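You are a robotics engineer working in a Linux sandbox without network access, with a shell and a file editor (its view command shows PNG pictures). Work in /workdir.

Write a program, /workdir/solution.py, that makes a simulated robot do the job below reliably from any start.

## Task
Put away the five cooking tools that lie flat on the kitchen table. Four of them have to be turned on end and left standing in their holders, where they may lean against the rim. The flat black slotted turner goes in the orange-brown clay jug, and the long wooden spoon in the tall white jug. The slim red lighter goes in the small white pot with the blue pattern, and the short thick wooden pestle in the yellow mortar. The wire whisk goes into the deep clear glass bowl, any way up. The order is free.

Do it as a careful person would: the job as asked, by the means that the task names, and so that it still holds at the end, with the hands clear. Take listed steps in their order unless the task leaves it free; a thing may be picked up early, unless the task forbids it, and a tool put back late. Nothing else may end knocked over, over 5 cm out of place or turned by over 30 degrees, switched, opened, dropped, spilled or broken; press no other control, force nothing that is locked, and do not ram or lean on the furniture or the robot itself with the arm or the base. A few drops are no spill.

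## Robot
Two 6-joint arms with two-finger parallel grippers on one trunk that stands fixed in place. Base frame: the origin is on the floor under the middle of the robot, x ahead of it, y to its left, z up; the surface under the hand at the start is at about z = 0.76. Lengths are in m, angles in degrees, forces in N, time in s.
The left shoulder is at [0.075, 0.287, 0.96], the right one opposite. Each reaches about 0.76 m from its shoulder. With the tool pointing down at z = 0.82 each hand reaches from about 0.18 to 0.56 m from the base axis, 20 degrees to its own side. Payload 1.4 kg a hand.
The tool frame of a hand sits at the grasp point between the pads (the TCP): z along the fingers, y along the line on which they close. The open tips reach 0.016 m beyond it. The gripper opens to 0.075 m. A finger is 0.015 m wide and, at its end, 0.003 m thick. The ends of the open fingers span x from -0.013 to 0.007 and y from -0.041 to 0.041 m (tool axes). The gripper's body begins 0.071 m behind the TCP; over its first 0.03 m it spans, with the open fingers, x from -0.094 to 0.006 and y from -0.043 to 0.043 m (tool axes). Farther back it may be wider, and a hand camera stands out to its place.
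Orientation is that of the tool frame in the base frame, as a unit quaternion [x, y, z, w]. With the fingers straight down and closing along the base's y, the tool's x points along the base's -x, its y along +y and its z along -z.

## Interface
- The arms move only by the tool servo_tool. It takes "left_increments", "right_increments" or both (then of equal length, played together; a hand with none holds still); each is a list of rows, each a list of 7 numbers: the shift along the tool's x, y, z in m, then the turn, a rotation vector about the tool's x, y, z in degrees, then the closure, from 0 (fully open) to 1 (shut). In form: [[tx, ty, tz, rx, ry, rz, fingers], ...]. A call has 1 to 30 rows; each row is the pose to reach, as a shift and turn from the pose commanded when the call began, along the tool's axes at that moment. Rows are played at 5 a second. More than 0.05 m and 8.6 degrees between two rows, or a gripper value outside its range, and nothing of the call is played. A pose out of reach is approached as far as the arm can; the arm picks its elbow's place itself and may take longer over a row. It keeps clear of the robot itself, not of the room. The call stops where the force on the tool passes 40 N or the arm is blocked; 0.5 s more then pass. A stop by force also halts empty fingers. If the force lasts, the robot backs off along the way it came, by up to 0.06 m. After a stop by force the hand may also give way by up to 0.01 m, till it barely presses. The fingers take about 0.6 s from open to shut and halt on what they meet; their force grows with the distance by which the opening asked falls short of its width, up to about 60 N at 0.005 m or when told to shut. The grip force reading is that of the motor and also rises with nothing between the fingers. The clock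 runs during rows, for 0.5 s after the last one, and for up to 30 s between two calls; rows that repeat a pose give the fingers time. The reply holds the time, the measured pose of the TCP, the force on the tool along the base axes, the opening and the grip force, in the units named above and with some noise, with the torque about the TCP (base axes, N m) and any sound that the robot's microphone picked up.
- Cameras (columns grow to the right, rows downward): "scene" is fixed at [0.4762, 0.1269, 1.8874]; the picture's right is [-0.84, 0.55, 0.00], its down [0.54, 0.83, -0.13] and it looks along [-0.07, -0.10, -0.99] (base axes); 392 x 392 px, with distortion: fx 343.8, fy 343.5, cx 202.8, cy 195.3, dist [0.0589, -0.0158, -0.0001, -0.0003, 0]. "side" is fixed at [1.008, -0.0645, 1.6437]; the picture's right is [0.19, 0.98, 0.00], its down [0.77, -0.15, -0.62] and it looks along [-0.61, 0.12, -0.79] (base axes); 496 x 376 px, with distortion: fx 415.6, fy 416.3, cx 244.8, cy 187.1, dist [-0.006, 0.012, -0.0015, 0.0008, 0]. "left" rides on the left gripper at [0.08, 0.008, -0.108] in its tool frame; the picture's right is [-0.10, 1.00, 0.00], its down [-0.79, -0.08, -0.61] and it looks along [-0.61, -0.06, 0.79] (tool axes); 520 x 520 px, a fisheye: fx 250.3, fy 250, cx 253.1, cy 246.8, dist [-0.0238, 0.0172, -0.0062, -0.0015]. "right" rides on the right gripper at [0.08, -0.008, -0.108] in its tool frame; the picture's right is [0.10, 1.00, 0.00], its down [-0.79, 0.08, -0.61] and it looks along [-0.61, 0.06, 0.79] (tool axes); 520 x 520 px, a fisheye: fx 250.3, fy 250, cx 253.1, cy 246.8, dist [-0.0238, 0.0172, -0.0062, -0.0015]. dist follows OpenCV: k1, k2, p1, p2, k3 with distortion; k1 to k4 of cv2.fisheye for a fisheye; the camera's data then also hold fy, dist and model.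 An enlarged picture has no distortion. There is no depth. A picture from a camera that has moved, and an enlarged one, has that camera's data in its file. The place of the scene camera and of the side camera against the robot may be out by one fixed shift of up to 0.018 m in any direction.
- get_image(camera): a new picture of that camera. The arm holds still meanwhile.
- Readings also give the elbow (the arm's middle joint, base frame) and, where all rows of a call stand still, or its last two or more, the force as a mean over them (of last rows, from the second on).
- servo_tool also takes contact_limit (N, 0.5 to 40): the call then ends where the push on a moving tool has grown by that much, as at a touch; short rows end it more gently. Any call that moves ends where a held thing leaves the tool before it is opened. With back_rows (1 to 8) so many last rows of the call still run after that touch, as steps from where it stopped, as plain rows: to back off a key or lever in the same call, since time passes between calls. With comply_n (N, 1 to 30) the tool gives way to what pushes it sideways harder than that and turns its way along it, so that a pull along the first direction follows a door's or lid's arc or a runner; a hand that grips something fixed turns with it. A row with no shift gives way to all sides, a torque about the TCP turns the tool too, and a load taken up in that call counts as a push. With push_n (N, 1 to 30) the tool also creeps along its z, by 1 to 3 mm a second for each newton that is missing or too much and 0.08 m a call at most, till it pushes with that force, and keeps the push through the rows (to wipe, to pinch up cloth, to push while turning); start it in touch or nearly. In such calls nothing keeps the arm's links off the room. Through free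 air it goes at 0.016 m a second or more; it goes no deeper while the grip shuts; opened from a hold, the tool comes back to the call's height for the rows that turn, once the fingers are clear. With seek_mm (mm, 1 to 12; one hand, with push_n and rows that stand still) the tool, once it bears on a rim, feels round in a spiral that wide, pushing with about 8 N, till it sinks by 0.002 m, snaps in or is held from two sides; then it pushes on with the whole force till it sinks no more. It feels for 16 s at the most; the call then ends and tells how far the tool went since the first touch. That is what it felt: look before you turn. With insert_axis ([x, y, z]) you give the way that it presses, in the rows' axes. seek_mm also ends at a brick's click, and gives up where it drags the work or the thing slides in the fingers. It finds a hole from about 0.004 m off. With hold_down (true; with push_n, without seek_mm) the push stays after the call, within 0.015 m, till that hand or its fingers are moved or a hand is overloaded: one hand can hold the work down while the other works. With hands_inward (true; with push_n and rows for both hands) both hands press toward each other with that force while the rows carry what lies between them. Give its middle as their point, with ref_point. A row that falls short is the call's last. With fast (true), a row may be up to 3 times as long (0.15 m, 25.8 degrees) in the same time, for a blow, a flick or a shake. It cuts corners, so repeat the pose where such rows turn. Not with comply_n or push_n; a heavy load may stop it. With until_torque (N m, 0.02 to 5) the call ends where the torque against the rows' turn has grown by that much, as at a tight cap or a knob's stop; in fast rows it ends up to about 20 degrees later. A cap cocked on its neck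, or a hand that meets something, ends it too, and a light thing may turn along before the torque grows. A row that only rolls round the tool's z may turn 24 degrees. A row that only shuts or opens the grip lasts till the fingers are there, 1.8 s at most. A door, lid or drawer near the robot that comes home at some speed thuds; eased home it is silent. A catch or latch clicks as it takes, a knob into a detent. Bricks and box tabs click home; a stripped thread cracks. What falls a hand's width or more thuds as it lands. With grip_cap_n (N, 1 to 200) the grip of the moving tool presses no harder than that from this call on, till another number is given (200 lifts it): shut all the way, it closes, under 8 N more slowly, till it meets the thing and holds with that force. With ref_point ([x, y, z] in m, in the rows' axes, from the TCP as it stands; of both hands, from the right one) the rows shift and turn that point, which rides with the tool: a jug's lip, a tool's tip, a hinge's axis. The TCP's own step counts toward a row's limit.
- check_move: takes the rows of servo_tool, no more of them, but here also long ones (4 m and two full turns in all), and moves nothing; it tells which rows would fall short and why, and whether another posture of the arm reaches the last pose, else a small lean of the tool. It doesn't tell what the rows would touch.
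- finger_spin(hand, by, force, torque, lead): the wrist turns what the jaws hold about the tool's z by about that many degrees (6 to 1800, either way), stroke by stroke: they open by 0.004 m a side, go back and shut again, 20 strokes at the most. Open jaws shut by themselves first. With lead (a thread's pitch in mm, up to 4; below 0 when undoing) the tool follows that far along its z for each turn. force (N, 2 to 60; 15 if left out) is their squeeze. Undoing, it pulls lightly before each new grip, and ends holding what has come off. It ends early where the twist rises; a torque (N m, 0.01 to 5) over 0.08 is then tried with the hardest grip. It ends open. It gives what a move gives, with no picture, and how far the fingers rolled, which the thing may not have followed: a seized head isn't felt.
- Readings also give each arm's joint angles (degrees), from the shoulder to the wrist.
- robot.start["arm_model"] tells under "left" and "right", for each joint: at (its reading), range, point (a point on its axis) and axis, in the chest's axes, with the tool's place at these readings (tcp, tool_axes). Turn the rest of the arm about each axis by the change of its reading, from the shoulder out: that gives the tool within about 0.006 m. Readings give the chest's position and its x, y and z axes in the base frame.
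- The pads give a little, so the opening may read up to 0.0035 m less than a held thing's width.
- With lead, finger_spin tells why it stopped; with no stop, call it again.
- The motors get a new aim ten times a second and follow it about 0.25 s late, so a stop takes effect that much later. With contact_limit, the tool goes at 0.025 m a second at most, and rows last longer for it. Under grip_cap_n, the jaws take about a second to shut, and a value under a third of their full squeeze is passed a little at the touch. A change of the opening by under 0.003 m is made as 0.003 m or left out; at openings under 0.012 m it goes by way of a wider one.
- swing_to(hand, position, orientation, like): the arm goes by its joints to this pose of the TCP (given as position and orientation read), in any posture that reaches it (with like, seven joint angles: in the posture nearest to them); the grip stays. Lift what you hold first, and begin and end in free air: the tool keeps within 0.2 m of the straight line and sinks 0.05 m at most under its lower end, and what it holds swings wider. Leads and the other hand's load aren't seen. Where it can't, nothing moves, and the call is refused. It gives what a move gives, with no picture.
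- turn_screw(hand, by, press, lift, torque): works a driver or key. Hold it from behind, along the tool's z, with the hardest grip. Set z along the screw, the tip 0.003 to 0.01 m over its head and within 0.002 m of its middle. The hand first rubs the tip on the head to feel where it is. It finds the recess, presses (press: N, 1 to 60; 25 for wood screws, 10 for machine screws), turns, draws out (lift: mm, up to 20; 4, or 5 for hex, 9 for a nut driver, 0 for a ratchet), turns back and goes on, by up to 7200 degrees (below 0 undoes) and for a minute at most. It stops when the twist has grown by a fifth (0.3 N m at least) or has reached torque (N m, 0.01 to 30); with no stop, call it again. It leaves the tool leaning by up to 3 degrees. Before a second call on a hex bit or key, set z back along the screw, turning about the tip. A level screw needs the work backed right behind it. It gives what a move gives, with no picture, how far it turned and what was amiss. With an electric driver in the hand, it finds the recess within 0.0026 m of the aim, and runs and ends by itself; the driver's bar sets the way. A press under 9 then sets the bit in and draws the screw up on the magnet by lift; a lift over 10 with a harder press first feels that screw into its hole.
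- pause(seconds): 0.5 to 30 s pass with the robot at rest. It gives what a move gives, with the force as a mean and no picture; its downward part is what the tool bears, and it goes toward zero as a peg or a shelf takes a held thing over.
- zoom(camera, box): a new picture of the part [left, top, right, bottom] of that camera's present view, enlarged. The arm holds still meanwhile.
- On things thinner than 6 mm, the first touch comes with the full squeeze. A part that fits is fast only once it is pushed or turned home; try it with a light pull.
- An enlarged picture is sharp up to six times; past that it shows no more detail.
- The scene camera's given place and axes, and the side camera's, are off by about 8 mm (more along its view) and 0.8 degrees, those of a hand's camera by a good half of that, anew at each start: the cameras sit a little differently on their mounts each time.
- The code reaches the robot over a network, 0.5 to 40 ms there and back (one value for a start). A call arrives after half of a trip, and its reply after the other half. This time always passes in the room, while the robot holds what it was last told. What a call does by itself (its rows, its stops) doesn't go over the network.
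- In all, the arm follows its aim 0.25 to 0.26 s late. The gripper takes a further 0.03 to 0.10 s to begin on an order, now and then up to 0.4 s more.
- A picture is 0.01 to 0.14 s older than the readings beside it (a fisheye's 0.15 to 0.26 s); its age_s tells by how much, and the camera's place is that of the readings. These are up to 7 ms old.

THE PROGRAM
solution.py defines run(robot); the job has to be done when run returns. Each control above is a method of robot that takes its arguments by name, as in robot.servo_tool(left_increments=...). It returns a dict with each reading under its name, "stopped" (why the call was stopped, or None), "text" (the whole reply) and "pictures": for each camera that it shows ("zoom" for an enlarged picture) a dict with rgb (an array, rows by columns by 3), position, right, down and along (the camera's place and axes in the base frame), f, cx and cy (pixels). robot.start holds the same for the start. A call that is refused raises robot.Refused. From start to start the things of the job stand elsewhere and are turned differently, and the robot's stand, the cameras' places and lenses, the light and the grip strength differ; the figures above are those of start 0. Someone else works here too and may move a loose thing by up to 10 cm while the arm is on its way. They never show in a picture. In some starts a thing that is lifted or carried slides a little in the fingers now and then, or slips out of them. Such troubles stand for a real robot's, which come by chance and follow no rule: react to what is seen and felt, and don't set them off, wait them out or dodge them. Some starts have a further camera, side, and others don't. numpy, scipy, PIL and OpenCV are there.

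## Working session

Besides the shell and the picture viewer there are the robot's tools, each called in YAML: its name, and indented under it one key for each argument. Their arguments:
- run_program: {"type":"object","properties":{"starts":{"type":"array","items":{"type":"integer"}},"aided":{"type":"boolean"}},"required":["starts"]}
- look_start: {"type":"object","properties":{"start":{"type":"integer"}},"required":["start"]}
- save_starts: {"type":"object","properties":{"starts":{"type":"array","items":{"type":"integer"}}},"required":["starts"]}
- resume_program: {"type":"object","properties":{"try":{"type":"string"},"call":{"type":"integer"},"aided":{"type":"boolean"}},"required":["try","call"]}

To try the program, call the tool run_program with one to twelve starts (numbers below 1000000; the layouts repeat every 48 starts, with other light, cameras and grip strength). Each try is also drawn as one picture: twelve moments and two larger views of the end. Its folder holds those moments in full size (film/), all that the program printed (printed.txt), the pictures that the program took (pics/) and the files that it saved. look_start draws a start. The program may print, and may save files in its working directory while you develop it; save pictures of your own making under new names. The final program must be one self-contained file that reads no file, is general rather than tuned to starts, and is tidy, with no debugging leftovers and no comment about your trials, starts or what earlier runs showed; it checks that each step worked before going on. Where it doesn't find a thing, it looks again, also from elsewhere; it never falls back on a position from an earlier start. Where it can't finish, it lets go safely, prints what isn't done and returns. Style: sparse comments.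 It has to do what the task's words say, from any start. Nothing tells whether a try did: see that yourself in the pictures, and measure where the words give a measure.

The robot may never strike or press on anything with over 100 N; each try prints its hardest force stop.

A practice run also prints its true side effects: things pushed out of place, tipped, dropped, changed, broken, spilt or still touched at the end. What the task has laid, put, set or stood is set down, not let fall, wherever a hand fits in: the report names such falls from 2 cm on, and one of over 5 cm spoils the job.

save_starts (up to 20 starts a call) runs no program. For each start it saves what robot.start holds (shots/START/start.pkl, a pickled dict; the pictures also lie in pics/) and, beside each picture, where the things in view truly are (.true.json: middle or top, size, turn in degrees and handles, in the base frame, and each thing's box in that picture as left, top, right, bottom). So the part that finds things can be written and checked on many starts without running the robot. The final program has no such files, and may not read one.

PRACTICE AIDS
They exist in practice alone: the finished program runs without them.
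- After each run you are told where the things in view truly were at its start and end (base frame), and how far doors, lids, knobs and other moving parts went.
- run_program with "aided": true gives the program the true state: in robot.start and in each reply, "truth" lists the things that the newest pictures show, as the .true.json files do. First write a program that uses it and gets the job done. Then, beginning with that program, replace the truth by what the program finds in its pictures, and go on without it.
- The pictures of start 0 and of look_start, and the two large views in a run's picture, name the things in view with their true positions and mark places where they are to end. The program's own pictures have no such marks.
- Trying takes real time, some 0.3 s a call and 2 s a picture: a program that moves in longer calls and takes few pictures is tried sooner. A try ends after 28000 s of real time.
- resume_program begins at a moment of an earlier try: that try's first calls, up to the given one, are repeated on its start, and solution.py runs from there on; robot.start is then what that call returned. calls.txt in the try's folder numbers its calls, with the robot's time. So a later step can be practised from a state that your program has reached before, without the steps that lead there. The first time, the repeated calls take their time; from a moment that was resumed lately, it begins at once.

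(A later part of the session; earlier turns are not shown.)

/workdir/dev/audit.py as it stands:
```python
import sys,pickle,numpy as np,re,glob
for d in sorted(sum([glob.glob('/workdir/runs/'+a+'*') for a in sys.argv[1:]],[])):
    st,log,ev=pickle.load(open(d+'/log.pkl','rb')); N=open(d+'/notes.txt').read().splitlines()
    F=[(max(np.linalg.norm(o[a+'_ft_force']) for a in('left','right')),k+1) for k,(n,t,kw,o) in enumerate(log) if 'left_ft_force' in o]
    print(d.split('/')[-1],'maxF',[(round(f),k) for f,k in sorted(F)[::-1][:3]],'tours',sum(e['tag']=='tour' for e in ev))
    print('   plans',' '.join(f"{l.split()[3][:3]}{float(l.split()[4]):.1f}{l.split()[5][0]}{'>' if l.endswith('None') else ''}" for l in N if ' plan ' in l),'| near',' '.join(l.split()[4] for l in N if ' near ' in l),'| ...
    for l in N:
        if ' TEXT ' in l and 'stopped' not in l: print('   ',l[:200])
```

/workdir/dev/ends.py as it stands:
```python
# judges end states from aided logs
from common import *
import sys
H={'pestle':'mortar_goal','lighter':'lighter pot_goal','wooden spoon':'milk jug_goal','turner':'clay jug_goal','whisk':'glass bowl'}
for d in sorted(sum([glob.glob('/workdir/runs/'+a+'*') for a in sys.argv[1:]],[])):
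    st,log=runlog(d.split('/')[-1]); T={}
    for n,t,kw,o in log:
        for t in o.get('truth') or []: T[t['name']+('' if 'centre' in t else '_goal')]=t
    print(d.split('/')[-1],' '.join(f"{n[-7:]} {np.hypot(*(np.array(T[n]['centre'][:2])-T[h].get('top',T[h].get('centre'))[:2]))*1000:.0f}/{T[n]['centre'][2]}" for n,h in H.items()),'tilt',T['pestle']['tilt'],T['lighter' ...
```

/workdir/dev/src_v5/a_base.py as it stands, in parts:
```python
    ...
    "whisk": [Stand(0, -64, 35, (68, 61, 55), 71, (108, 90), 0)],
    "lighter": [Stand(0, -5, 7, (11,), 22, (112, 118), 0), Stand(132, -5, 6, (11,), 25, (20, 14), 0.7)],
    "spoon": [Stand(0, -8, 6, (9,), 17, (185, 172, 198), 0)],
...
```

run_program:
  starts: [483,484,485,503,505,506,509,511]
  aided: true

```text
start 483: the program ran to its end; ended at 398 s after 315 calls; force stops 0; side effects: none; picture: runs/021_start483/film.png
truly, at the start (base frame, m): pestle middle [0.526, -0.179, 0.783], turned 12.0 degrees; mortar top [0.68, -0.254, 0.774], turned -12.0 degrees; turner middle [0.359, 0.173, 0.77], turned 90.0 degrees; clay jug top [0.648, 0.186, 0.765], turned 85.0 degrees; wooden spoon middle [0.407, -0.207, 0.77], turned 6.0 degrees; milk jug top [0.667, -0.055, 0.765], turned -134.0 degrees; lighter middle [0.545, 0.017, 0.766], turned 0.0 degrees; lighter pot top [0.465, -0.028, 0.765], turned 71.0 degrees; whisk middle [0.469, 0.266, 0.787], turned -94.0 degrees; glass bowl middle [0.678, 0.394, 0.796], turned -88.0 degrees; blue and white pot middle [0.465, -0.028, 0.808], turned 71.0 degrees; clay jug middle [0.632, 0.187, 0.843], turned 85.0 degrees; mug middle [0.62, -0.542, 0.806], turned -130.0 degrees; water glass middle [0.64, -0.4, 0.808], turned -90.0 degrees
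truly, at the end (base frame, m): pestle middle [0.721, -0.279, 0.858], turned 123.0 degrees; mortar top [0.68, -0.254, 0.774], turned -12.0 degrees; turner middle [0.692, 0.178, 0.908], turned -6.0 degrees; wooden spoon middle [0.686, -0.036, 0.903], turned 48.0 degrees; milk jug top [0.667, -0.055, 0.765], turned -134.0 degrees; lighter middle [0.486, -0.029, 0.83], turned 83.0 degrees; lighter pot top [0.465, -0.028, 0.765], turned 71.0 degrees; whisk middle [0.69, 0.467, 0.845], turned 88.0 degrees; glass bowl middle [0.678, 0.394, 0.796], turned -88.0 degrees

start 484: the program ran to its end; ended at 544 s after 421 calls; force stops 0; side effects: none; picture: runs/021_start484/film.png
truly, at the start (base frame, m): pestle middle [0.366, -0.302, 0.783], turned -85.0 degrees; mortar top [0.6, -0.253, 0.774], turned 15.0 degrees; turner middle [0.33, 0.18, 0.77], turned -90.0 degrees; clay jug top [0.63, 0.102, 0.765], turned 174.0 degrees; wooden spoon middle [0.352, -0.18, 0.77], turned -91.0 degrees; milk jug top [0.663, -0.085, 0.765], turned -170.0 degrees; lighter middle [0.495, 0.017, 0.766], turned 0.0 degrees; lighter pot top [0.448, -0.138, 0.765], turned 19.0 degrees; whisk middle [0.432, 0.349, 0.786], turned -90.0 degrees; glass bowl middle [0.583, 0.322, 0.796], turned -3.0 degrees; blue and white pot middle [0.448, -0.138, 0.808], turned 19.0 degrees; clay jug middle [0.628, 0.086, 0.843], turned 174.0 degrees; mortar middle [0.6, -0.253, 0.804], turned 15.0 degrees; milk jug middle [0.651, -0.087, 0.835], turned -170.0 degrees
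truly, at the end (base frame, m): pestle middle [0.565, -0.221, 0.855], turned -150.0 degrees; mortar top [0.6, -0.253, 0.774], turned 15.0 degrees; turner middle [0.676, 0.1, 0.908], turned 0.0 degrees; wooden spoon middle [0.689, -0.085, 0.903], turned 4.0 degrees; milk jug top [0.663, -0.085, 0.765], turned -170.0 degrees; lighter middle [0.445, -0.158, 0.829], turned -17.0 degrees; lighter pot top [0.448, -0.138, 0.765], turned 19.0 degrees; whisk middle [0.608, 0.394, 0.843], turned 84.0 degrees; glass bowl middle [0.583, 0.322, 0.796], turned -3.0 degrees
#135 Trying again: the whisk has been moved

start 485: the program ran to its end; ended at 525 s after 400 calls; force stops 0; side effects: none; picture: runs/021_start485/film.png
truly, at the start (base frame, m): pestle middle [0.416, -0.302, 0.783], turned -84.0 degrees; mortar top [0.622, -0.254, 0.774], turned 103.0 degrees; turner middle [0.35, 0.282, 0.77], turned -80.0 degrees; clay jug top [0.651, 0.117, 0.765], turned 170.0 degrees; wooden spoon middle [0.403, -0.18, 0.77], turned -91.0 degrees; milk jug top [0.651, -0.093, 0.765], turned 69.0 degrees; lighter middle [0.545, 0.017, 0.766], turned 0.0 degrees; lighter pot top [0.511, -0.112, 0.765], turned -95.0 degrees; whisk middle [0.458, 0.206, 0.787], turned 90.0 degrees; glass bowl middle [0.669, 0.355, 0.796], turned -160.0 degrees; blue and white pot middle [0.511, -0.112, 0.808], turned -95.0 degrees; mug middle [0.62, -0.542, 0.806], turned -130.0 degrees; clay jug middle [0.648, 0.101, 0.843], turned 170.0 degrees; water glass middle [0.64, -0.4, 0.808], turned -90.0 degrees
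truly, at the end (base frame, m): pestle middle [0.602, -0.211, 0.857], turned -167.0 degrees; mortar top [0.622, -0.254, 0.774], turned 103.0 degrees; turner middle [0.686, 0.087, 0.907], turned -42.0 degrees; clay jug top [0.651, 0.117, 0.765], turned 170.0 degrees; wooden spoon middle [0.675, -0.113, 0.911], turned -46.0 degrees; milk jug top [0.651, -0.093, 0.765], turned 69.0 degrees; lighter middle [0.519, -0.129, 0.829], turned 2.0 degrees; lighter pot top [0.511, -0.112, 0.765], turned -95.0 degrees; whisk middle [0.692, 0.429, 0.843], turned 85.0 degrees; glass bowl middle [0.669, 0.355, 0.796], turned -160.0 degrees

start 503: the program ran to its end; ended at 498 s after 386 calls; force stops 0; side effects: none; picture: runs/021_start503/film.png
truly, at the start (base frame, m): pestle middle [0.416, -0.302, 0.783], turned -84.0 degrees; mortar top [0.721, -0.279, 0.774], turned 0.0 degrees; turner middle [0.369, 0.23, 0.77], turned -85.0 degrees; clay jug top [0.632, 0.107, 0.765], turned -179.0 degrees; wooden spoon middle [0.403, -0.18, 0.77], turned -91.0 degrees; milk jug top [0.666, -0.108, 0.765], turned 3.0 degrees; lighter middle [0.545, 0.017, 0.766], turned 0.0 degrees; lighter pot top [0.555, -0.113, 0.765], turned 171.0 degrees; whisk middle [0.48, 0.25, 0.787], turned -90.0 degrees; glass bowl middle [0.657, 0.373, 0.796], turned 113.0 degrees; clay jug middle [0.632, 0.091, 0.843], turned -179.0 degrees; blue and white pot middle [0.555, -0.113, 0.808], turned 171.0 degrees; mug middle [0.62, -0.542, 0.806], turned -130.0 degrees; water glass middle [0.64, -0.4, 0.808], turned -90.0 degrees
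truly, at the end (base frame, m): pestle middle [0.702, -0.236, 0.855], turned -180.0 degrees; mortar top [0.721, -0.279, 0.774], turned 0.0 degrees; turner middle [0.678, 0.107, 0.908], turned -3.0 degrees; clay jug top [0.632, 0.107, 0.765], turned -179.0 degrees; wooden spoon middle [0.673, -0.082, 0.903], turned 85.0 degrees; milk jug top [0.666, -0.108, 0.765], turned 3.0 degrees; lighter middle [0.568, -0.129, 0.83], turned 40.0 degrees; lighter pot top [0.555, -0.113, 0.765], turned 171.0 degrees; whisk middle [0.704, 0.431, 0.845], turned 50.0 degrees; glass bowl middle [0.657, 0.373, 0.796], turned 113.0 degrees

start 505: the program ran to its end; ended at 437 s after 335 calls; force stops 0; side effects: none; picture: runs/021_start505/film.png
truly, at the start (base frame, m): pestle middle [0.366, -0.302, 0.783], turned -84.0 degrees; mortar top [0.621, -0.241, 0.774], turned 171.0 degrees; turner middle [0.33, 0.18, 0.77], turned -90.0 degrees; clay jug top [0.639, 0.083, 0.765], turned 92.0 degrees; wooden spoon middle [0.353, -0.18, 0.77], turned -91.0 degrees; milk jug top [0.614, -0.085, 0.765], turned 1.0 degrees; lighter middle [0.495, 0.017, 0.766], turned 0.0 degrees; lighter pot top [0.464, -0.217, 0.765], turned -79.0 degrees; whisk middle [0.43, 0.335, 0.787], turned 97.0 degrees; glass bowl middle [0.6, 0.27, 0.796], turned -90.0 degrees; blue and white pot middle [0.464, -0.217, 0.808], turned -79.0 degrees; milk jug middle [0.626, -0.085, 0.835], turned 1.0 degrees; mortar middle [0.621, -0.241, 0.804], turned 171.0 degrees; clay jug middle [0.623, 0.082, 0.843], turned 92.0 degrees
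truly, at the end (base frame, m): pestle middle [0.601, -0.197, 0.856], turned -167.0 degrees; mortar top [0.621, -0.241, 0.774], turned 171.0 degrees; turner middle [0.67, 0.049, 0.908], turned -37.0 degrees; wooden spoon middle [0.641, -0.085, 0.903], turned 3.0 degrees; milk jug top [0.614, -0.085, 0.765], turned 1.0 degrees; lighter middle [0.47, -0.22, 0.823], turned -129.0 degrees; whisk middle [0.615, 0.343, 0.845], turned 86.0 degrees; glass bowl middle [0.6, 0.27, 0.796], turned -90.0 degrees

start 506: the program ran to its end; ended at 501 s after 382 calls; force stops 0; side effects: none; picture: runs/021_start506/film.png
truly, at the start (base frame, m): pestle middle [0.416, -0.302, 0.783], turned -84.0 degrees; mortar top [0.683, -0.255, 0.774], turned 168.0 degrees; turner middle [0.37, 0.284, 0.77], turned 85.0 degrees; clay jug top [0.65, 0.093, 0.765], turned -162.0 degrees; wooden spoon middle [0.403, -0.18, 0.77], turned -91.0 degrees; lighter middle [0.545, 0.017, 0.766], turned 0.0 degrees; lighter pot top [0.499, -0.141, 0.765], turned 59.0 degrees; whisk middle [0.48, 0.25, 0.787], turned -90.0 degrees; glass bowl middle [0.642, 0.368, 0.796], turned -84.0 degrees; blue and white pot middle [0.499, -0.141, 0.808], turned 59.0 degrees; clay jug middle [0.655, 0.078, 0.843], turned -162.0 degrees
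truly, at the end (base frame, m): pestle middle [0.662, -0.212, 0.857], turned -164.0 degrees; mortar top [0.683, -0.255, 0.774], turned 168.0 degrees; turner middle [0.689, 0.07, 0.908], turned -36.0 degrees; wooden spoon middle [0.701, -0.102, 0.904], turned 3.0 degrees; milk jug top [0.675, -0.103, 0.765], turned 91.0 degrees; lighter middle [0.497, -0.16, 0.828], turned -12.0 degrees; lighter pot top [0.499, -0.141, 0.765], turned 59.0 degrees; whisk middle [0.693, 0.316, 0.845], turned -45.0 degrees; glass bowl middle [0.642, 0.368, 0.796], turned -84.0 degrees

start 509: the program ran to its end; ended at 551 s after 425 calls; force stops 0; side effects: none; picture: runs/021_start509/film.png
truly, at the start (base frame, m): pestle middle [0.366, -0.302, 0.783], turned -84.0 degrees; mortar top [0.622, -0.251, 0.774], turned 161.0 degrees; turner middle [0.306, 0.175, 0.77], turned 84.0 degrees; clay jug top [0.61, 0.09, 0.765], turned -90.0 degrees; wooden spoon middle [0.353, -0.18, 0.77], turned -91.0 degrees; milk jug top [0.607, -0.082, 0.765], turned 32.0 degrees; lighter middle [0.495, 0.017, 0.766], turned 0.0 degrees; lighter pot top [0.48, -0.09, 0.765], turned -90.0 degrees; whisk middle [0.496, 0.328, 0.787], turned 90.0 degrees; glass bowl middle [0.655, 0.371, 0.796], turned 6.0 degrees; blue and white pot middle [0.48, -0.09, 0.808], turned -90.0 degrees; milk jug middle [0.618, -0.075, 0.835], turned 32.0 degrees; clay jug middle [0.626, 0.09, 0.843], turned -90.0 degrees
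truly, at the end (base frame, m): pestle middle [0.595, -0.213, 0.856], turned -161.0 degrees; mortar top [0.622, -0.251, 0.774], turned 161.0 degrees; turner middle [0.655, 0.086, 0.908], turned -1.0 degrees; clay jug top [0.61, 0.09, 0.765], turned -90.0 degrees; wooden spoon middle [0.634, -0.085, 0.903], turned 0.0 degrees; milk jug top [0.607, -0.082, 0.765], turned 32.0 degrees; lighter middle [0.502, -0.094, 0.83], turned 86.0 degrees; lighter pot top [0.48, -0.09, 0.765], turned -90.0 degrees; whisk middle [0.658, 0.445, 0.846], turned 88.0 degrees; glass bowl middle [0.655, 0.371, 0.796], turned 6.0 degrees
#288 Trying again: the right arm stopped: stopped in row 4 (right hand): the held thing left the tool; the commanded pose is now the measured one

start 511: the program ran to its end; ended at 471 s after 363 calls; force stops 0; side effects: none; picture: runs/021_start511/film.png
truly, at the start (base frame, m): pestle middle [0.416, -0.302, 0.783], turned -84.0 degrees; mortar top [0.66, -0.259, 0.774], turned -157.0 degrees; turner middle [0.391, 0.23, 0.77], turned -92.0 degrees; clay jug top [0.66, 0.09, 0.765], turned -90.0 degrees; wooden spoon middle [0.403, -0.18, 0.77], turned -91.0 degrees; milk jug top [0.659, -0.081, 0.765], turned 42.0 degrees; lighter middle [0.545, 0.017, 0.766], turned 0.0 degrees; lighter pot top [0.503, -0.143, 0.765], turned -97.0 degrees; whisk middle [0.488, 0.29, 0.787], turned 93.0 degrees; glass bowl middle [0.644, 0.28, 0.796], turned 6.0 degrees; blue and white pot middle [0.503, -0.143, 0.808], turned -97.0 degrees
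truly, at the end (base frame, m): pestle middle [0.642, -0.215, 0.856], turned -172.0 degrees; mortar top [0.66, -0.259, 0.774], turned -157.0 degrees; turner middle [0.697, 0.064, 0.908], turned -42.0 degrees; clay jug top [0.66, 0.09, 0.765], turned -90.0 degrees; wooden spoon middle [0.685, -0.084, 0.904], turned -5.0 degrees; milk jug top [0.659, -0.081, 0.765], turned 42.0 degrees; lighter middle [0.51, -0.146, 0.823], turned -134.0 degrees; whisk middle [0.704, 0.333, 0.836], turned 46.0 degrees; glass bowl middle [0.644, 0.28, 0.796], turned 6.0 degrees
#122 Trying again: the left arm stopped: stopped in row 4 (left hand): the held thing left the tool; the commanded pose is now the measured one
```

```bash
cd /workdir/dev; python3 ends.py 021_; python3 audit.py 021_
```

```text
021_start483 pestle 48/0.858 lighter 21/0.83 n spoon 27/0.903 turner 45/0.908 whisk 74/0.845 tilt 27 17
021_start484 pestle 47/0.855 lighter 20/0.829 n spoon 26/0.903 turner 46/0.908 whisk 76/0.843 tilt 33 20
021_start485 pestle 47/0.857 lighter 19/0.829 n spoon 31/0.911 turner 46/0.907 whisk 77/0.843 tilt 29 22
021_start503 pestle 47/0.855 lighter 21/0.83 n spoon 27/0.903 turner 46/0.908 whisk 75/0.845 tilt 33 18
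021_start505 pestle 48/0.856 lighter 7/0.823 n spoon 27/0.903 turner 46/0.908 whisk 75/0.845 tilt 30 148
021_start506 pestle 48/0.857 lighter 19/0.828 n spoon 26/0.904 turner 45/0.908 whisk 73/0.845 tilt 28 22
021_start509 pestle 47/0.856 lighter 22/0.83 n spoon 27/0.903 turner 45/0.908 whisk 74/0.846 tilt 31 16
021_start511 pestle 48/0.856 lighter 8/0.823 n spoon 26/0.904 turner 45/0.908 whisk 80/0.836 tilt 31 147
021_start483 maxF [(13, 237), (12, 282), (11, 139)] tours 0
   plans pes1.6r whi0.5l lig8.4r spo0.1r tur0.2l | near 0.241 0.554 0.512 | left 0.409 0.314 0.425 0.288 0.201 | nudge 
021_start484 maxF [(15, 336), (13, 80), (13, 198)] tours 2
   plans pes2.8r whi0.1l whi0.1l lig5.4l> lig1.0l spo0.2r tur0.2l | near 0.415 0.376 0.488 0.445 | left 0.188 0.337 0.410 0.295 0.181 | nudge 
021_start485 maxF [(11, 88), (11, 89), (10, 191)] tours 2
   plans pes2.8r whi0.5l lig8.1l> lig1.0l spo0.5r tur0.3l | near 0.320 0.362 0.457 0.370 | left 0.141 0.239 0.369 0.307 0.139 | nudge 
021_start503 maxF [(15, 352), (14, 158), (14, 89)] tours 1
   plans pes3.0r whi0.7l lig9.1l> lig0.8l spo0.3r tur0.1l | near 0.295 0.368 0.443 0.450 | left 0.209 0.416 0.279 0.390 0.185 | nudge 
021_start505 maxF [(15, 255), (14, 207), (13, 206)] tours 1
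   plans pes2.8r whi0.1l lig4.6l spo0.3r tur0.3l | near 0.316 0.444 0.453 | left 0.163 0.329 0.400 0.237 0.242 | nudge 
021_start506 maxF [(13, 80), (13, 148), (13, 88)] tours 1
   plans pes3.0r whi0.4l lig8.4l> lig0.8l spo0.5r tur0.2l | near 0.421 0.434 0.424 0.492 | left 0.221 0.372 0.353 0.342 0.361 | nudge 
021_start509 maxF [(16, 181), (11, 398), (10, 80)] tours 2
   plans pes2.7r whi0.2l lig6.8l> lig0.8l spo0.2r spo0.2r tur0.1l | near 0.398 0.423 0.349 0.519 | left 0.147 0.398 0.310 0.353 0.239 | nudge 
021_start511 maxF [(14, 329), (14, 180), (13, 231)] tours 1
   plans pes2.5r whi0.8l whi4.3l lig7.6l spo0.1r tur0.2l | near 0.417 0.288 0.508 0.446 | left 0.166 0.384 0.303 0.317 0.179 | nudge 
```

run_program:
  starts: [512,513,515,516,517,518,521,524]
  aided: true

```text
start 512: the program ran to its end; ended at 485 s after 379 calls; force stops 0; side effects: none; picture: runs/022_start512/film.png
truly, at the start (base frame, m): pestle middle [0.416, -0.302, 0.783], turned -84.0 degrees; mortar top [0.661, -0.25, 0.774], turned -11.0 degrees; turner middle [0.38, 0.18, 0.77], turned -90.0 degrees; clay jug top [0.65, 0.132, 0.765], turned -180.0 degrees; wooden spoon middle [0.403, -0.18, 0.77], turned -91.0 degrees; milk jug top [0.719, -0.105, 0.765], turned -1.0 degrees; lighter middle [0.545, 0.017, 0.766], turned 0.0 degrees; lighter pot top [0.492, -0.14, 0.765], turned -24.0 degrees; whisk middle [0.506, 0.26, 0.787], turned 103.0 degrees; glass bowl middle [0.683, 0.382, 0.796], turned -8.0 degrees; blue and white pot middle [0.492, -0.14, 0.808], turned -24.0 degrees; clay jug middle [0.65, 0.116, 0.843], turned -180.0 degrees
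truly, at the end (base frame, m): pestle middle [0.64, -0.212, 0.851], turned -167.0 degrees; mortar top [0.661, -0.25, 0.774], turned -11.0 degrees; turner middle [0.696, 0.135, 0.907], turned 4.0 degrees; clay jug top [0.65, 0.132, 0.765], turned -180.0 degrees; wooden spoon middle [0.746, -0.107, 0.903], turned 9.0 degrees; milk jug top [0.719, -0.105, 0.765], turned -1.0 degrees; lighter middle [0.496, -0.158, 0.829], turned -2.0 degrees; lighter pot top [0.492, -0.14, 0.765], turned -24.0 degrees; whisk middle [0.721, 0.453, 0.837], turned 75.0 degrees; glass bowl middle [0.683, 0.382, 0.796], turned -8.0 degrees

start 513: the program ran to its end; ended at 493 s after 379 calls; force stops 0; side effects: none; picture: runs/022_start513/film.png
truly, at the start (base frame, m): pestle middle [0.416, -0.302, 0.783], turned -84.0 degrees; mortar top [0.64, -0.254, 0.774], turned 105.0 degrees; turner middle [0.345, 0.168, 0.77], turned -91.0 degrees; clay jug top [0.638, 0.103, 0.765], turned 177.0 degrees; wooden spoon middle [0.403, -0.18, 0.77], turned -91.0 degrees; milk jug top [0.699, -0.084, 0.765], turned -168.0 degrees; lighter middle [0.545, 0.017, 0.766], turned 0.0 degrees; lighter pot top [0.53, -0.09, 0.765], turned -90.0 degrees; whisk middle [0.489, 0.263, 0.787], turned 95.0 degrees; glass bowl middle [0.635, 0.317, 0.796], turned -89.0 degrees; blue and white pot middle [0.53, -0.09, 0.808], turned -90.0 degrees; clay jug middle [0.637, 0.087, 0.843], turned 177.0 degrees
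truly, at the end (base frame, m): pestle middle [0.625, -0.209, 0.855], turned -172.0 degrees; mortar top [0.64, -0.254, 0.774], turned 105.0 degrees; turner middle [0.674, 0.074, 0.907], turned -35.0 degrees; wooden spoon middle [0.725, -0.085, 0.904], turned 0.0 degrees; milk jug top [0.699, -0.084, 0.765], turned -168.0 degrees; lighter middle [0.536, -0.107, 0.829], turned 11.0 degrees; lighter pot top [0.53, -0.09, 0.765], turned -90.0 degrees; whisk middle [0.662, 0.389, 0.843], turned 84.0 degrees; glass bowl middle [0.635, 0.317, 0.796], turned -89.0 degrees

start 515: the program ran to its end; ended at 413 s after 320 calls; force stops 0; side effects: none; picture: runs/022_start515/film.png
truly, at the start (base frame, m): pestle middle [0.366, -0.252, 0.783], turned -84.0 degrees; mortar top [0.614, -0.206, 0.774], turned -14.0 degrees; turner middle [0.285, 0.26, 0.77], turned -89.0 degrees; clay jug top [0.634, 0.132, 0.765], turned 3.0 degrees; wooden spoon middle [0.353, -0.13, 0.77], turned -91.0 degrees; milk jug top [0.618, 0.0, 0.765], turned 178.0 degrees; lighter middle [0.495, 0.067, 0.766], turned 0.0 degrees; lighter pot top [0.467, -0.1, 0.765], turned -89.0 degrees; whisk middle [0.43, 0.3, 0.787], turned -90.0 degrees; glass bowl middle [0.574, 0.342, 0.796], turned 83.0 degrees; blue and white pot middle [0.467, -0.1, 0.808], turned -89.0 degrees; clay jug middle [0.633, 0.148, 0.843], turned 3.0 degrees; milk jug middle [0.606, 0.0, 0.835], turned 178.0 degrees; mortar middle [0.614, -0.206, 0.804], turned -14.0 degrees
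truly, at the end (base frame, m): pestle middle [0.57, -0.221, 0.854], turned 54.0 degrees; mortar top [0.614, -0.206, 0.774], turned -14.0 degrees; turner middle [0.671, 0.104, 0.908], turned -43.0 degrees; clay jug top [0.634, 0.132, 0.765], turned 3.0 degrees; wooden spoon middle [0.645, -0.001, 0.903], turned -6.0 degrees; milk jug top [0.618, 0.0, 0.765], turned 178.0 degrees; lighter middle [0.474, -0.102, 0.823], turned -129.0 degrees; whisk middle [0.574, 0.418, 0.844], turned 81.0 degrees; glass bowl middle [0.574, 0.342, 0.796], turned 83.0 degrees

start 516: the program ran to its end; ended at 542 s after 415 calls; force stops 0; side effects: none; picture: runs/022_start516/film.png
truly, at the start (base frame, m): pestle middle [0.366, -0.302, 0.783], turned -84.0 degrees; mortar top [0.635, -0.244, 0.774], turned -176.0 degrees; turner middle [0.33, 0.18, 0.77], turned -90.0 degrees; clay jug top [0.61, 0.09, 0.765], turned -90.0 degrees; wooden spoon middle [0.353, -0.18, 0.77], turned -91.0 degrees; milk jug top [0.637, -0.075, 0.765], turned 99.0 degrees; lighter middle [0.495, 0.017, 0.766], turned 0.0 degrees; lighter pot top [0.454, -0.139, 0.765], turned -5.0 degrees; whisk middle [0.432, 0.239, 0.787], turned -86.0 degrees; glass bowl middle [0.588, 0.257, 0.796], turned -179.0 degrees; blue and white pot middle [0.454, -0.139, 0.808], turned -5.0 degrees; mug middle [0.57, -0.542, 0.806], turned -130.0 degrees; water glass middle [0.59, -0.4, 0.808], turned -90.0 degrees; clay jug middle [0.626, 0.09, 0.843], turned -90.0 degrees; milk jug middle [0.635, -0.063, 0.835], turned 99.0 degrees
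truly, at the end (base frame, m): pestle middle [0.613, -0.203, 0.855], turned -155.0 degrees; mortar top [0.635, -0.244, 0.774], turned -176.0 degrees; turner middle [0.644, 0.06, 0.908], turned -38.0 degrees; clay jug top [0.61, 0.09, 0.765], turned -90.0 degrees; wooden spoon middle [0.667, -0.08, 0.91], turned -10.0 degrees; milk jug top [0.637, -0.075, 0.765], turned 99.0 degrees; lighter middle [0.465, -0.156, 0.83], turned 4.0 degrees; lighter pot top [0.454, -0.139, 0.765], turned -5.0 degrees; whisk middle [0.705, 0.309, 0.844], turned 50.0 degrees; glass bowl middle [0.661, 0.247, 0.796], turned -178.0 degrees
#134 Trying again: the bowl has been moved

start 517: the program ran to its end; ended at 443 s after 358 calls; force stops 0; side effects: none; picture: runs/022_start517/film.png
truly, at the start (base frame, m): pestle middle [0.416, -0.352, 0.783], turned -84.0 degrees; mortar top [0.606, -0.319, 0.774], turned -4.0 degrees; turner middle [0.38, 0.13, 0.77], turned -90.0 degrees; clay jug top [0.642, 0.052, 0.765], turned -176.0 degrees; wooden spoon middle [0.403, -0.23, 0.77], turned -91.0 degrees; lighter middle [0.545, -0.033, 0.766], turned 0.0 degrees; lighter pot top [0.503, -0.184, 0.765], turned 92.0 degrees; whisk middle [0.481, 0.281, 0.787], turned 97.0 degrees; glass bowl middle [0.681, 0.307, 0.796], turned 92.0 degrees; blue and white pot middle [0.503, -0.184, 0.808], turned 92.0 degrees; clay jug middle [0.643, 0.036, 0.843], turned -176.0 degrees
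truly, at the end (base frame, m): pestle middle [0.584, -0.277, 0.856], turned -157.0 degrees; mortar top [0.606, -0.319, 0.774], turned -4.0 degrees; turner middle [0.679, 0.025, 0.908], turned -43.0 degrees; clay jug top [0.642, 0.052, 0.765], turned -176.0 degrees; wooden spoon middle [0.712, -0.153, 0.903], turned -48.0 degrees; milk jug top [0.692, -0.136, 0.765], turned 85.0 degrees; lighter middle [0.517, -0.196, 0.829], turned 50.0 degrees; lighter pot top [0.502, -0.184, 0.765], turned 93.0 degrees; whisk middle [0.7, 0.38, 0.846], turned 85.0 degrees; glass bowl middle [0.681, 0.307, 0.796], turned 92.0 degrees

start 518: the program ran to its end; ended at 514 s after 386 calls; force stops 0; side effects: none; picture: runs/022_start518/film.png
truly, at the start (base frame, m): pestle middle [0.416, -0.252, 0.783], turned -84.0 degrees; mortar top [0.64, -0.19, 0.774], turned -90.0 degrees; turner middle [0.344, 0.206, 0.77], turned -85.0 degrees; clay jug top [0.672, 0.11, 0.765], turned 87.0 degrees; wooden spoon middle [0.403, -0.13, 0.77], turned -91.0 degrees; milk jug top [0.677, -0.053, 0.765], turned -173.0 degrees; lighter middle [0.545, 0.067, 0.766], turned 0.0 degrees; lighter pot top [0.512, -0.073, 0.765], turned 84.0 degrees; whisk middle [0.48, 0.3, 0.787], turned -90.0 degrees; glass bowl middle [0.65, 0.32, 0.796], turned -90.0 degrees; blue and white pot middle [0.512, -0.073, 0.808], turned 84.0 degrees; mug middle [0.62, -0.492, 0.806], turned -130.0 degrees; water glass middle [0.64, -0.35, 0.808], turned -90.0 degrees
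truly, at the end (base frame, m): pestle middle [0.593, -0.198, 0.856], turned -141.0 degrees; mortar top [0.64, -0.19, 0.774], turned -90.0 degrees; turner middle [0.708, 0.084, 0.908], turned -30.0 degrees; clay jug top [0.672, 0.11, 0.765], turned 87.0 degrees; wooden spoon middle [0.697, -0.035, 0.903], turned 49.0 degrees; milk jug top [0.677, -0.053, 0.765], turned -173.0 degrees; lighter middle [0.519, -0.075, 0.823], turned -95.0 degrees; lighter pot top [0.512, -0.073, 0.765], turned 84.0 degrees; whisk middle [0.702, 0.266, 0.846], turned -46.0 degrees; glass bowl middle [0.65, 0.32, 0.796], turned -90.0 degrees
#145 Trying again: the whisk has been moved

start 521: the program ran to its end; ended at 489 s after 380 calls; force stops 0; side effects: none; picture: runs/022_start521/film.png
truly, at the start (base frame, m): pestle middle [0.552, -0.323, 0.776], turned 151.0 degrees; mortar top [0.659, -0.25, 0.774], turned 102.0 degrees; turner middle [0.303, 0.19, 0.77], turned 81.0 degrees; clay jug top [0.595, 0.12, 0.765], turned -167.0 degrees; wooden spoon middle [0.357, -0.225, 0.768], turned -7.0 degrees; lighter middle [0.495, 0.017, 0.766], turned 0.0 degrees; lighter pot top [0.454, -0.093, 0.765], turned 75.0 degrees; whisk middle [0.423, 0.258, 0.787], turned 83.0 degrees; glass bowl middle [0.592, 0.344, 0.796], turned 94.0 degrees; blue and white pot middle [0.454, -0.093, 0.808], turned 75.0 degrees; mug middle [0.57, -0.542, 0.806], turned -130.0 degrees; clay jug middle [0.599, 0.104, 0.843], turned -167.0 degrees; water glass middle [0.59, -0.4, 0.808], turned -90.0 degrees; milk jug middle [0.602, -0.081, 0.835], turned -152.0 degrees
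truly, at the end (base frame, m): pestle middle [0.612, -0.25, 0.855], turned -156.0 degrees; mortar top [0.659, -0.25, 0.774], turned 102.0 degrees; turner middle [0.628, 0.09, 0.908], turned -48.0 degrees; wooden spoon middle [0.631, -0.056, 0.903], turned 54.0 degrees; lighter middle [0.464, -0.111, 0.83], turned 29.0 degrees; lighter pot top [0.454, -0.093, 0.765], turned 75.0 degrees; whisk middle [0.608, 0.417, 0.846], turned 86.0 degrees; glass bowl middle [0.592, 0.344, 0.796], turned 94.0 degrees

start 524: the program ran to its end; ended at 558 s after 401 calls; force stops 0; side effects: none; picture: runs/022_start524/film.png
truly, at the start (base frame, m): pestle middle [0.366, -0.252, 0.783], turned -84.0 degrees; mortar top [0.553, -0.185, 0.774], turned 92.0 degrees; turner middle [0.295, 0.286, 0.77], turned 88.0 degrees; clay jug top [0.593, 0.141, 0.765], turned -176.0 degrees; wooden spoon middle [0.353, -0.13, 0.77], turned -91.0 degrees; milk jug top [0.661, -0.032, 0.765], turned -168.0 degrees; lighter middle [0.495, 0.067, 0.766], turned 0.0 degrees; lighter pot top [0.48, -0.04, 0.765], turned -90.0 degrees; whisk middle [0.441, 0.316, 0.787], turned -82.0 degrees; glass bowl middle [0.6, 0.32, 0.796], turned -90.0 degrees; blue and white pot middle [0.48, -0.04, 0.808], turned -90.0 degrees; clay jug middle [0.594, 0.125, 0.843], turned -176.0 degrees; mortar middle [0.553, -0.185, 0.804], turned 92.0 degrees; milk jug middle [0.649, -0.035, 0.835], turned -168.0 degrees
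truly, at the end (base frame, m): pestle middle [0.525, -0.146, 0.856], turned -154.0 degrees; mortar top [0.553, -0.185, 0.774], turned 92.0 degrees; turner middle [0.639, 0.141, 0.907], turned 1.0 degrees; clay jug top [0.593, 0.141, 0.765], turned -176.0 degrees; wooden spoon middle [0.688, -0.027, 0.903], turned 17.0 degrees; milk jug top [0.661, -0.032, 0.765], turned -168.0 degrees; lighter middle [0.492, -0.057, 0.83], turned 40.0 degrees; lighter pot top [0.48, -0.04, 0.765], turned -90.0 degrees; whisk middle [0.601, 0.394, 0.845], turned 87.0 degrees; glass bowl middle [0.6, 0.32, 0.796], turned -90.0 degrees
```

```bash
cd /workdir/dev; python3 ends.py 022_; python3 audit.py 022_
```

```text
022_start512 pestle 43/0.851 lighter 18/0.829 n spoon 27/0.903 turner 46/0.907 whisk 81/0.837 tilt 39 20
022_start513 pestle 47/0.855 lighter 18/0.829 n spoon 26/0.904 turner 46/0.907 whisk 77/0.843 tilt 33 22
022_start515 pestle 46/0.854 lighter 7/0.823 n spoon 27/0.903 turner 46/0.908 whisk 76/0.844 tilt 36 147
022_start516 pestle 47/0.855 lighter 20/0.83 n spoon 30/0.91 turner 45/0.908 whisk 76/0.844 tilt 33 17
022_start517 pestle 47/0.856 lighter 19/0.829 n spoon 26/0.903 turner 46/0.908 whisk 75/0.846 tilt 31 20
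022_start518 pestle 48/0.856 lighter 7/0.823 n spoon 27/0.903 turner 44/0.908 whisk 75/0.846 tilt 31 147
022_start521 pestle 47/0.855 lighter 21/0.83 n spoon 26/0.903 turner 45/0.908 whisk 75/0.846 tilt 32 18
022_start524 pestle 48/0.856 lighter 21/0.83 n spoon 27/0.903 turner 46/0.907 whisk 74/0.845 tilt 31 18
022_start512 maxF [(16, 300), (14, 299), (13, 179)] tours 1
   plans pes2.8r whi1.3l lig11.0l> lig0.8l spo0.5r tur0.2l | near 0.394 0.412 0.479 0.485 | left 0.182 0.290 0.352 0.245 0.200 | nudge 
022_start513 maxF [(16, 303), (13, 302), (13, 353)] tours 1
   plans pes2.9r whi0.5l lig11.2l> lig0.9l spo0.8r tur0.2l | near 0.265 0.336 0.506 0.475 | left 0.196 0.401 0.378 0.373 0.227 | nudge 
022_start515 maxF [(12, 75), (11, 80), (10, 293)] tours 0
   plans pes2.8r whi1.6l lig4.4l spo0.5r tur0.4l | near 0.386 0.526 0.464 | left 0.332 0.448 0.464 0.263 0.231 | nudge 
022_start516 maxF [(16, 334), (14, 190), (13, 81)] tours 2
   plans pes4.1r whi0.5l whi0.5l lig6.7l> lig1.2l spo0.1r tur0.1l | near 0.346 0.353 0.507 0.472 | left 0.224 0.320 0.373 0.302 0.158 | nudge 
022_start517 maxF [(12, 287), (12, 127), (11, 324)] tours 0
   plans pes2.7r whi0.4l lig8.9r> lig1.0r spo0.4r tur0.2l | near 0.396 0.537 0.530 0.486 | left 0.172 0.388 0.351 0.203 0.139 | nudge 
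022_start518 maxF [(17, 347), (14, 303), (13, 228)] tours 2
   plans pes2.6r whi0.3l whi0.1l lig6.3l spo0.7r tur0.5l | near 0.403 0.517 0.463 | left 0.305 0.366 0.402 0.342 0.361 | nudge 
022_start521 maxF [(14, 164), (11, 276), (11, 329)] tours 1
   plans pes7.0r whi0.1l lig6.1l> lig0.9l spo0.1r tur0.2l | near 0.356 0.425 0.373 0.492 | left 0.239 0.360 0.426 0.300 0.186 | nudge 
022_start524 maxF [(14, 147), (13, 148), (12, 301)] tours 2
   plans pes3.5r whi0.2l lig7.5l> lig0.9l spo0.5r tur0.0l | near 0.333 0.434 0.522 0.502 | left 0.196 0.453 0.369 0.361 0.340 | nudge 
```

```bash
cd /workdir/dev; cat t24.py; grep -h " plan lighter" /workdir/runs/0{18,19,20,21,22}_*/notes.txt | awk '{print $5,$6,$(NF)}' | sort -k3 | awk '{k=$3; n[k]++; s[k]=s[k]" "$1} END{for(k in n) print k,n[k],s[k]}'
```

```text
from t22 import *
def note(*a): pass
import dv; dv.note=note
class FT:
    def __init__(s,W): s.x=min(W['turner'].balls()[0][:,0].min(),W['spoon'].balls()[0][:,0].min(),W['pestle'].balls()[0][:,0].min())-0.02
    def inset(s,p): return np.minimum(p[...,0]-s.x,0.46-p[...,1])
    def bare(s,p): return s.inset(p)
if __name__=='__main__':
  order=[[n for n in HOLDERS if n[0]==c][0] for c in sys.argv[2]]
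  for i in (range(int(sys.argv[1]),48,2) if len(sys.argv[1])==1 else range(48) if sys.argv[1]=='all' else map(int,sys.argv[1].split(','))):
    W=world(i); O={}; t0=time.time(); tb=FT(W)
    for n in order:
        o=''
        for rep in range(3):
            Ps=[Planner(a,list(W.values()),tb,[]) for a in rig.arms]; holder=W[HOLDERS[n]]
            p=plan_for(W[n],holder,Ps)
            if p.arm is None or p.cost==np.inf: o+=f' {n[:3]} NONE'; break
            P=Ps[p.arm.name=='right']; G=grip_poses(W[n],p.grip)[0][0]
            room=P.clearance(p.arm.inverse(G[None])[0],W[n].width_at(p.grip[0])+SPARE,None,n,True)[0]
            o+=f' {n[0].upper()}{p.arm.name[0]}{p.cost:.1f}'+(f'({room*1000:.0f})' if room<0.012 else '')+('>' if p.stand is None else '' if p.stand.cost==0 else '^')
            load=W[n].moved(inverse(G)@W[n].M)
            if p.stand is None:
                sh,c=good_shifts(W[n],holder,Ps); c=P.rate_on_table(c,sh@G,0.024,n); W[n]=W[n].moved(sh[c.argmin()]@W[n].M); continue
            pl=P.placings(W[n],holder,p.stand); c=P.rate_placings(load,*pl); k=c.argmin(); path=pl[0][:,k]
            q,m=p.arm.inverse(path@inverse(load.M)); room=P.clearance(q,0.045,None,n).min()
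            o+=('t' if k%2 else '')+(f'[{room*1000:.0f},m{m.min():.0f}]' if room<0.014 or m.min()<7 else '')
            W[n]=W[n].moved(path[-1]); W[n]=W[n].moved(W[n].upright(holder,p.stand,[p.stand.rest],[np.degrees(np.arctan2(*(path[-1,1::-1,0]*(-1 if p.stand.foot else 1))))],[0])[0]) if n in('spoon','lighter') else W[n]; break
        O[n]=o
    print(f'{i:2d}',''.join(O[n] for n in sorted(O)),flush=True)
None 20  10.194 11.003 11.245 19.411 5.187 5.367 6.144 6.735 6.791 7.169 7.250 7.548 7.988 8.035 8.059 8.076 8.449 8.946 9.093 9.452
0 26  0.751 0.760 0.783 0.785 0.801 0.818 0.834 0.866 0.867 0.884 0.890 0.980 0.989 1.030 1.108 1.147 1.178 1.245 1.411 1.438 11.671 12.754 13.537 15.255 5.356 8.416
132 15  10.677 10.721 13.846 3.467 4.352 4.551 6.062 6.267 6.582 6.931 7.642 8.331 8.710 8.821 8.828
```

```bash
cd /workdir/dev; export OMP_NUM_THREADS=1; cat dv.py | head -20; (time python3 t24.py all l > /tmp/l07.txt) 2>&1 | grep real; sed -i 's/Stand(132, -5, 6, (11,), 25, (20, 14), 0.7)/Stand(132, -5, 6, (11,), 25, (20, 14), 6)/' src/a_base.py; python3 t24.py all l > /tmp/l6.txt; paste /tmp/l07.txt /tmp/l6.txt | column -t -s$'\t'
```

```text
from common import *
import time
for f in sorted(glob.glob('/workdir/dev/src/*.py')): exec(compile(open(f).read(),f,'exec'))
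np.set_printoptions(precision=2,suppress=True,linewidth=200)
def true_world(i):
    T=truth(i%48)
    if i%48+48<60: T={**truth(i%48+48),**T}
    W={}
    for n,k,add in [('clay jug','clay jug_goal',90),('white jug','milk jug_goal',0),('pot','lighter pot_goal',0),('mortar','mortar_goal',0)]:
        if k in T: W[n]=Vessel(n,pose(np.r_[T[k]['top'][:2],TABLE],turn(np.radians(T[k]['yaw']+add)*UP)))
    if 'white jug' not in W and 'milk jug' in T:
        t=T['milk jug']; a=np.radians(t['yaw']); W['white jug']=Vessel('white jug',pose(np.r_[t['centre'][:2],TABLE]-0.013*level(a),turn(a*UP)))
    W['bowl']=Vessel('bowl',pose(np.r_[T['glass bowl']['centre'][:2],TABLE]))
    for n,k,add in [('turner','turner',0),('spoon','wooden spoon',0),('whisk','whisk',0),('pestle','pestle',-90),('lighter','lighter',-90)]:
        t=T[k]; R=turn([0,0,np.radians(t['yaw']+add+(180 if n=='pestle' and t['tilt']>90 else 0))])
        W[n]=Tool(n,pose(np.r_[t['centre'][:2],TABLE+(0.004 if n=='pestle' and t['centre'][2]>0.78 else 0)]-R[:,0]*TOOLS[n][-1,0]/2,R))
    return W
def rgb(v): return np.clip(np.exp(v.log)-25,0,255).astype(np.uint8)
def draw(v,P,im=None,k=2,col=(0,255,0)):
    if im is None: im=cv2.resize(rgb(v),None,fx=k,fy=k,interpolation=cv2.INTER_CUBIC)
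real	2m51.251sbash: column: command not found
```

```bash
paste /tmp/l07.txt /tmp/l6.txt | awk -F'\t' '$1!=$2{printf "%-40s | %s\n",$1,$2}'; grep -c '\^' /tmp/l07.txt /tmp/l6.txt
```

```text
 1  Ll14.2(4)^t                          |  1  Ll19.5(4)^t
 3  Ll8.3^                               |  3  Ll10.0(10)> Lr0.8
 5  Ll10.5> Lr1.9^                       |  5  Ll10.6> Lr1.1
 8  Ll10.4(4)^[13,m25]                   |  8  Ll11.4> Ll0.8
 9  Ll21.5(4)^                           |  9  Ll23.3(8)> Lr0.8
10  Ll9.5(11)^                           | 10  Ll9.9> Lr1.1
11  Ll6.9(8)^                            | 11  Ll12.2(8)^
12  Ll18.5(9)^                           | 12  Ll19.8(5)> Ll1.1
14  Ll6.2(10)^                           | 14  Ll9.2> Ll0.9
20  Ll8.2^                               | 20  Ll10.4> Ll1.9
21  Ll5.3^                               | 21  Ll6.5> Ll0.8
23  Ll11.9> Lr2.8^                       | 23  Ll12.8> Ll0.8
25  Ll5.5^[13,m13]                       | 25  Ll5.5> Ll0.8
28  Ll11.1^t                             | 28  Ll16.4^t
30  Ll9.0> Ll2.6^                        | 30  Ll14.3> Lr6.4> Lr1.0
31  Ll8.3(6)^t                           | 31  Ll9.0> Ll0.8
36  Ll6.5> Lr2.3^                        | 36  Ll6.8> Ll0.8
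42  Ll15.6> Ll1.6^                       | 42  Ll15.6> Ll0.8
46  Ll8.6(12)^                           | 46  Ll9.6> Ll0.8
/tmp/l07.txt:19
/tmp/l6.txt:3
```

```bash
cd /workdir/dev; export OMP_NUM_THREADS=1; sed -i 's/(20, 14), 6)/(20, 14), 30)/' src/a_base.py; python3 t24.py 1,11,28,30,9,12 l; cat /tmp/l6.txt | tr '\n' ';'
```

```text
 1  Ll21.1(9)> Lr2.4
11  Ll12.5> Ll2.9
28  Ll18.7> Lr2.4
30  Ll14.7> Ll1.7
 9  Ll23.3(8)> Lr0.8
12  Ll19.8(5)> Ll1.1
 0  Ll6.3> Ll0.8; 1  Ll19.5(4)^t; 2  Lr8.6(11)> Ll1.0; 3  Ll10.0(10)> Lr0.8; 4  Ll4.9> Ll0.8; 5  Ll10.6> Lr1.1; 6  Lr7.8(11)> Ll0.8; 7  Ll9.8> Ll2.1; 8  Ll11.4> Ll0.8; 9  Ll23.3(8)> Lr0.8;10  Ll9.9> Lr1.1;11  Ll12.2(8)^;12  Ll19.8(5)> Ll1.1;13  Lr5.3;14  Ll9.2> Ll0.9;15  Ll6.3> Ll0.8;16  Ll9.9> Ll0.9;17  Lr10.8(10);18  Ll10.5> Ll0.9;19  Ll10.5> Ll0.8;20  Ll10.4> Ll1.9;21  Ll6.5> Ll0.8;22  Ll10.9> Ll0.8;23  Ll12.8> Ll0.8;24  Ll11.3> Ll0.8;25  Ll5.5> Ll0.8;26  Ll10.1> Ll0.8;27  Ll5.2> Ll0.8;28  Ll16.4^t;29  Ll6.8> Ll0.8;30  Ll14.3> Lr6.4> Lr1.0;31  Ll9.0> Ll0.8;32  Ll10.0> Ll0.8;33  Ll10.8> Ll0.8;34  Lr8.4(10)[10,m14];35  Ll7.8> Ll0.8[14,m27];36  Ll6.8> Ll0.8;37  Lr9.8> Lr1.1;38  Ll11.4> Ll1.1;39  Lr11.3> Lr1.0;40  Lr13.6(6)t[12,m14];41  Ll5.8> Ll0.8;42  Ll15.6> Ll0.8;43  Lr9.0(6)[13,m42];44  Ll8.5(10)> Ll1.4;45  Lr5.4;46  Ll9.6> Ll0.8;47  Ll9.3> Ll0.9;
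```

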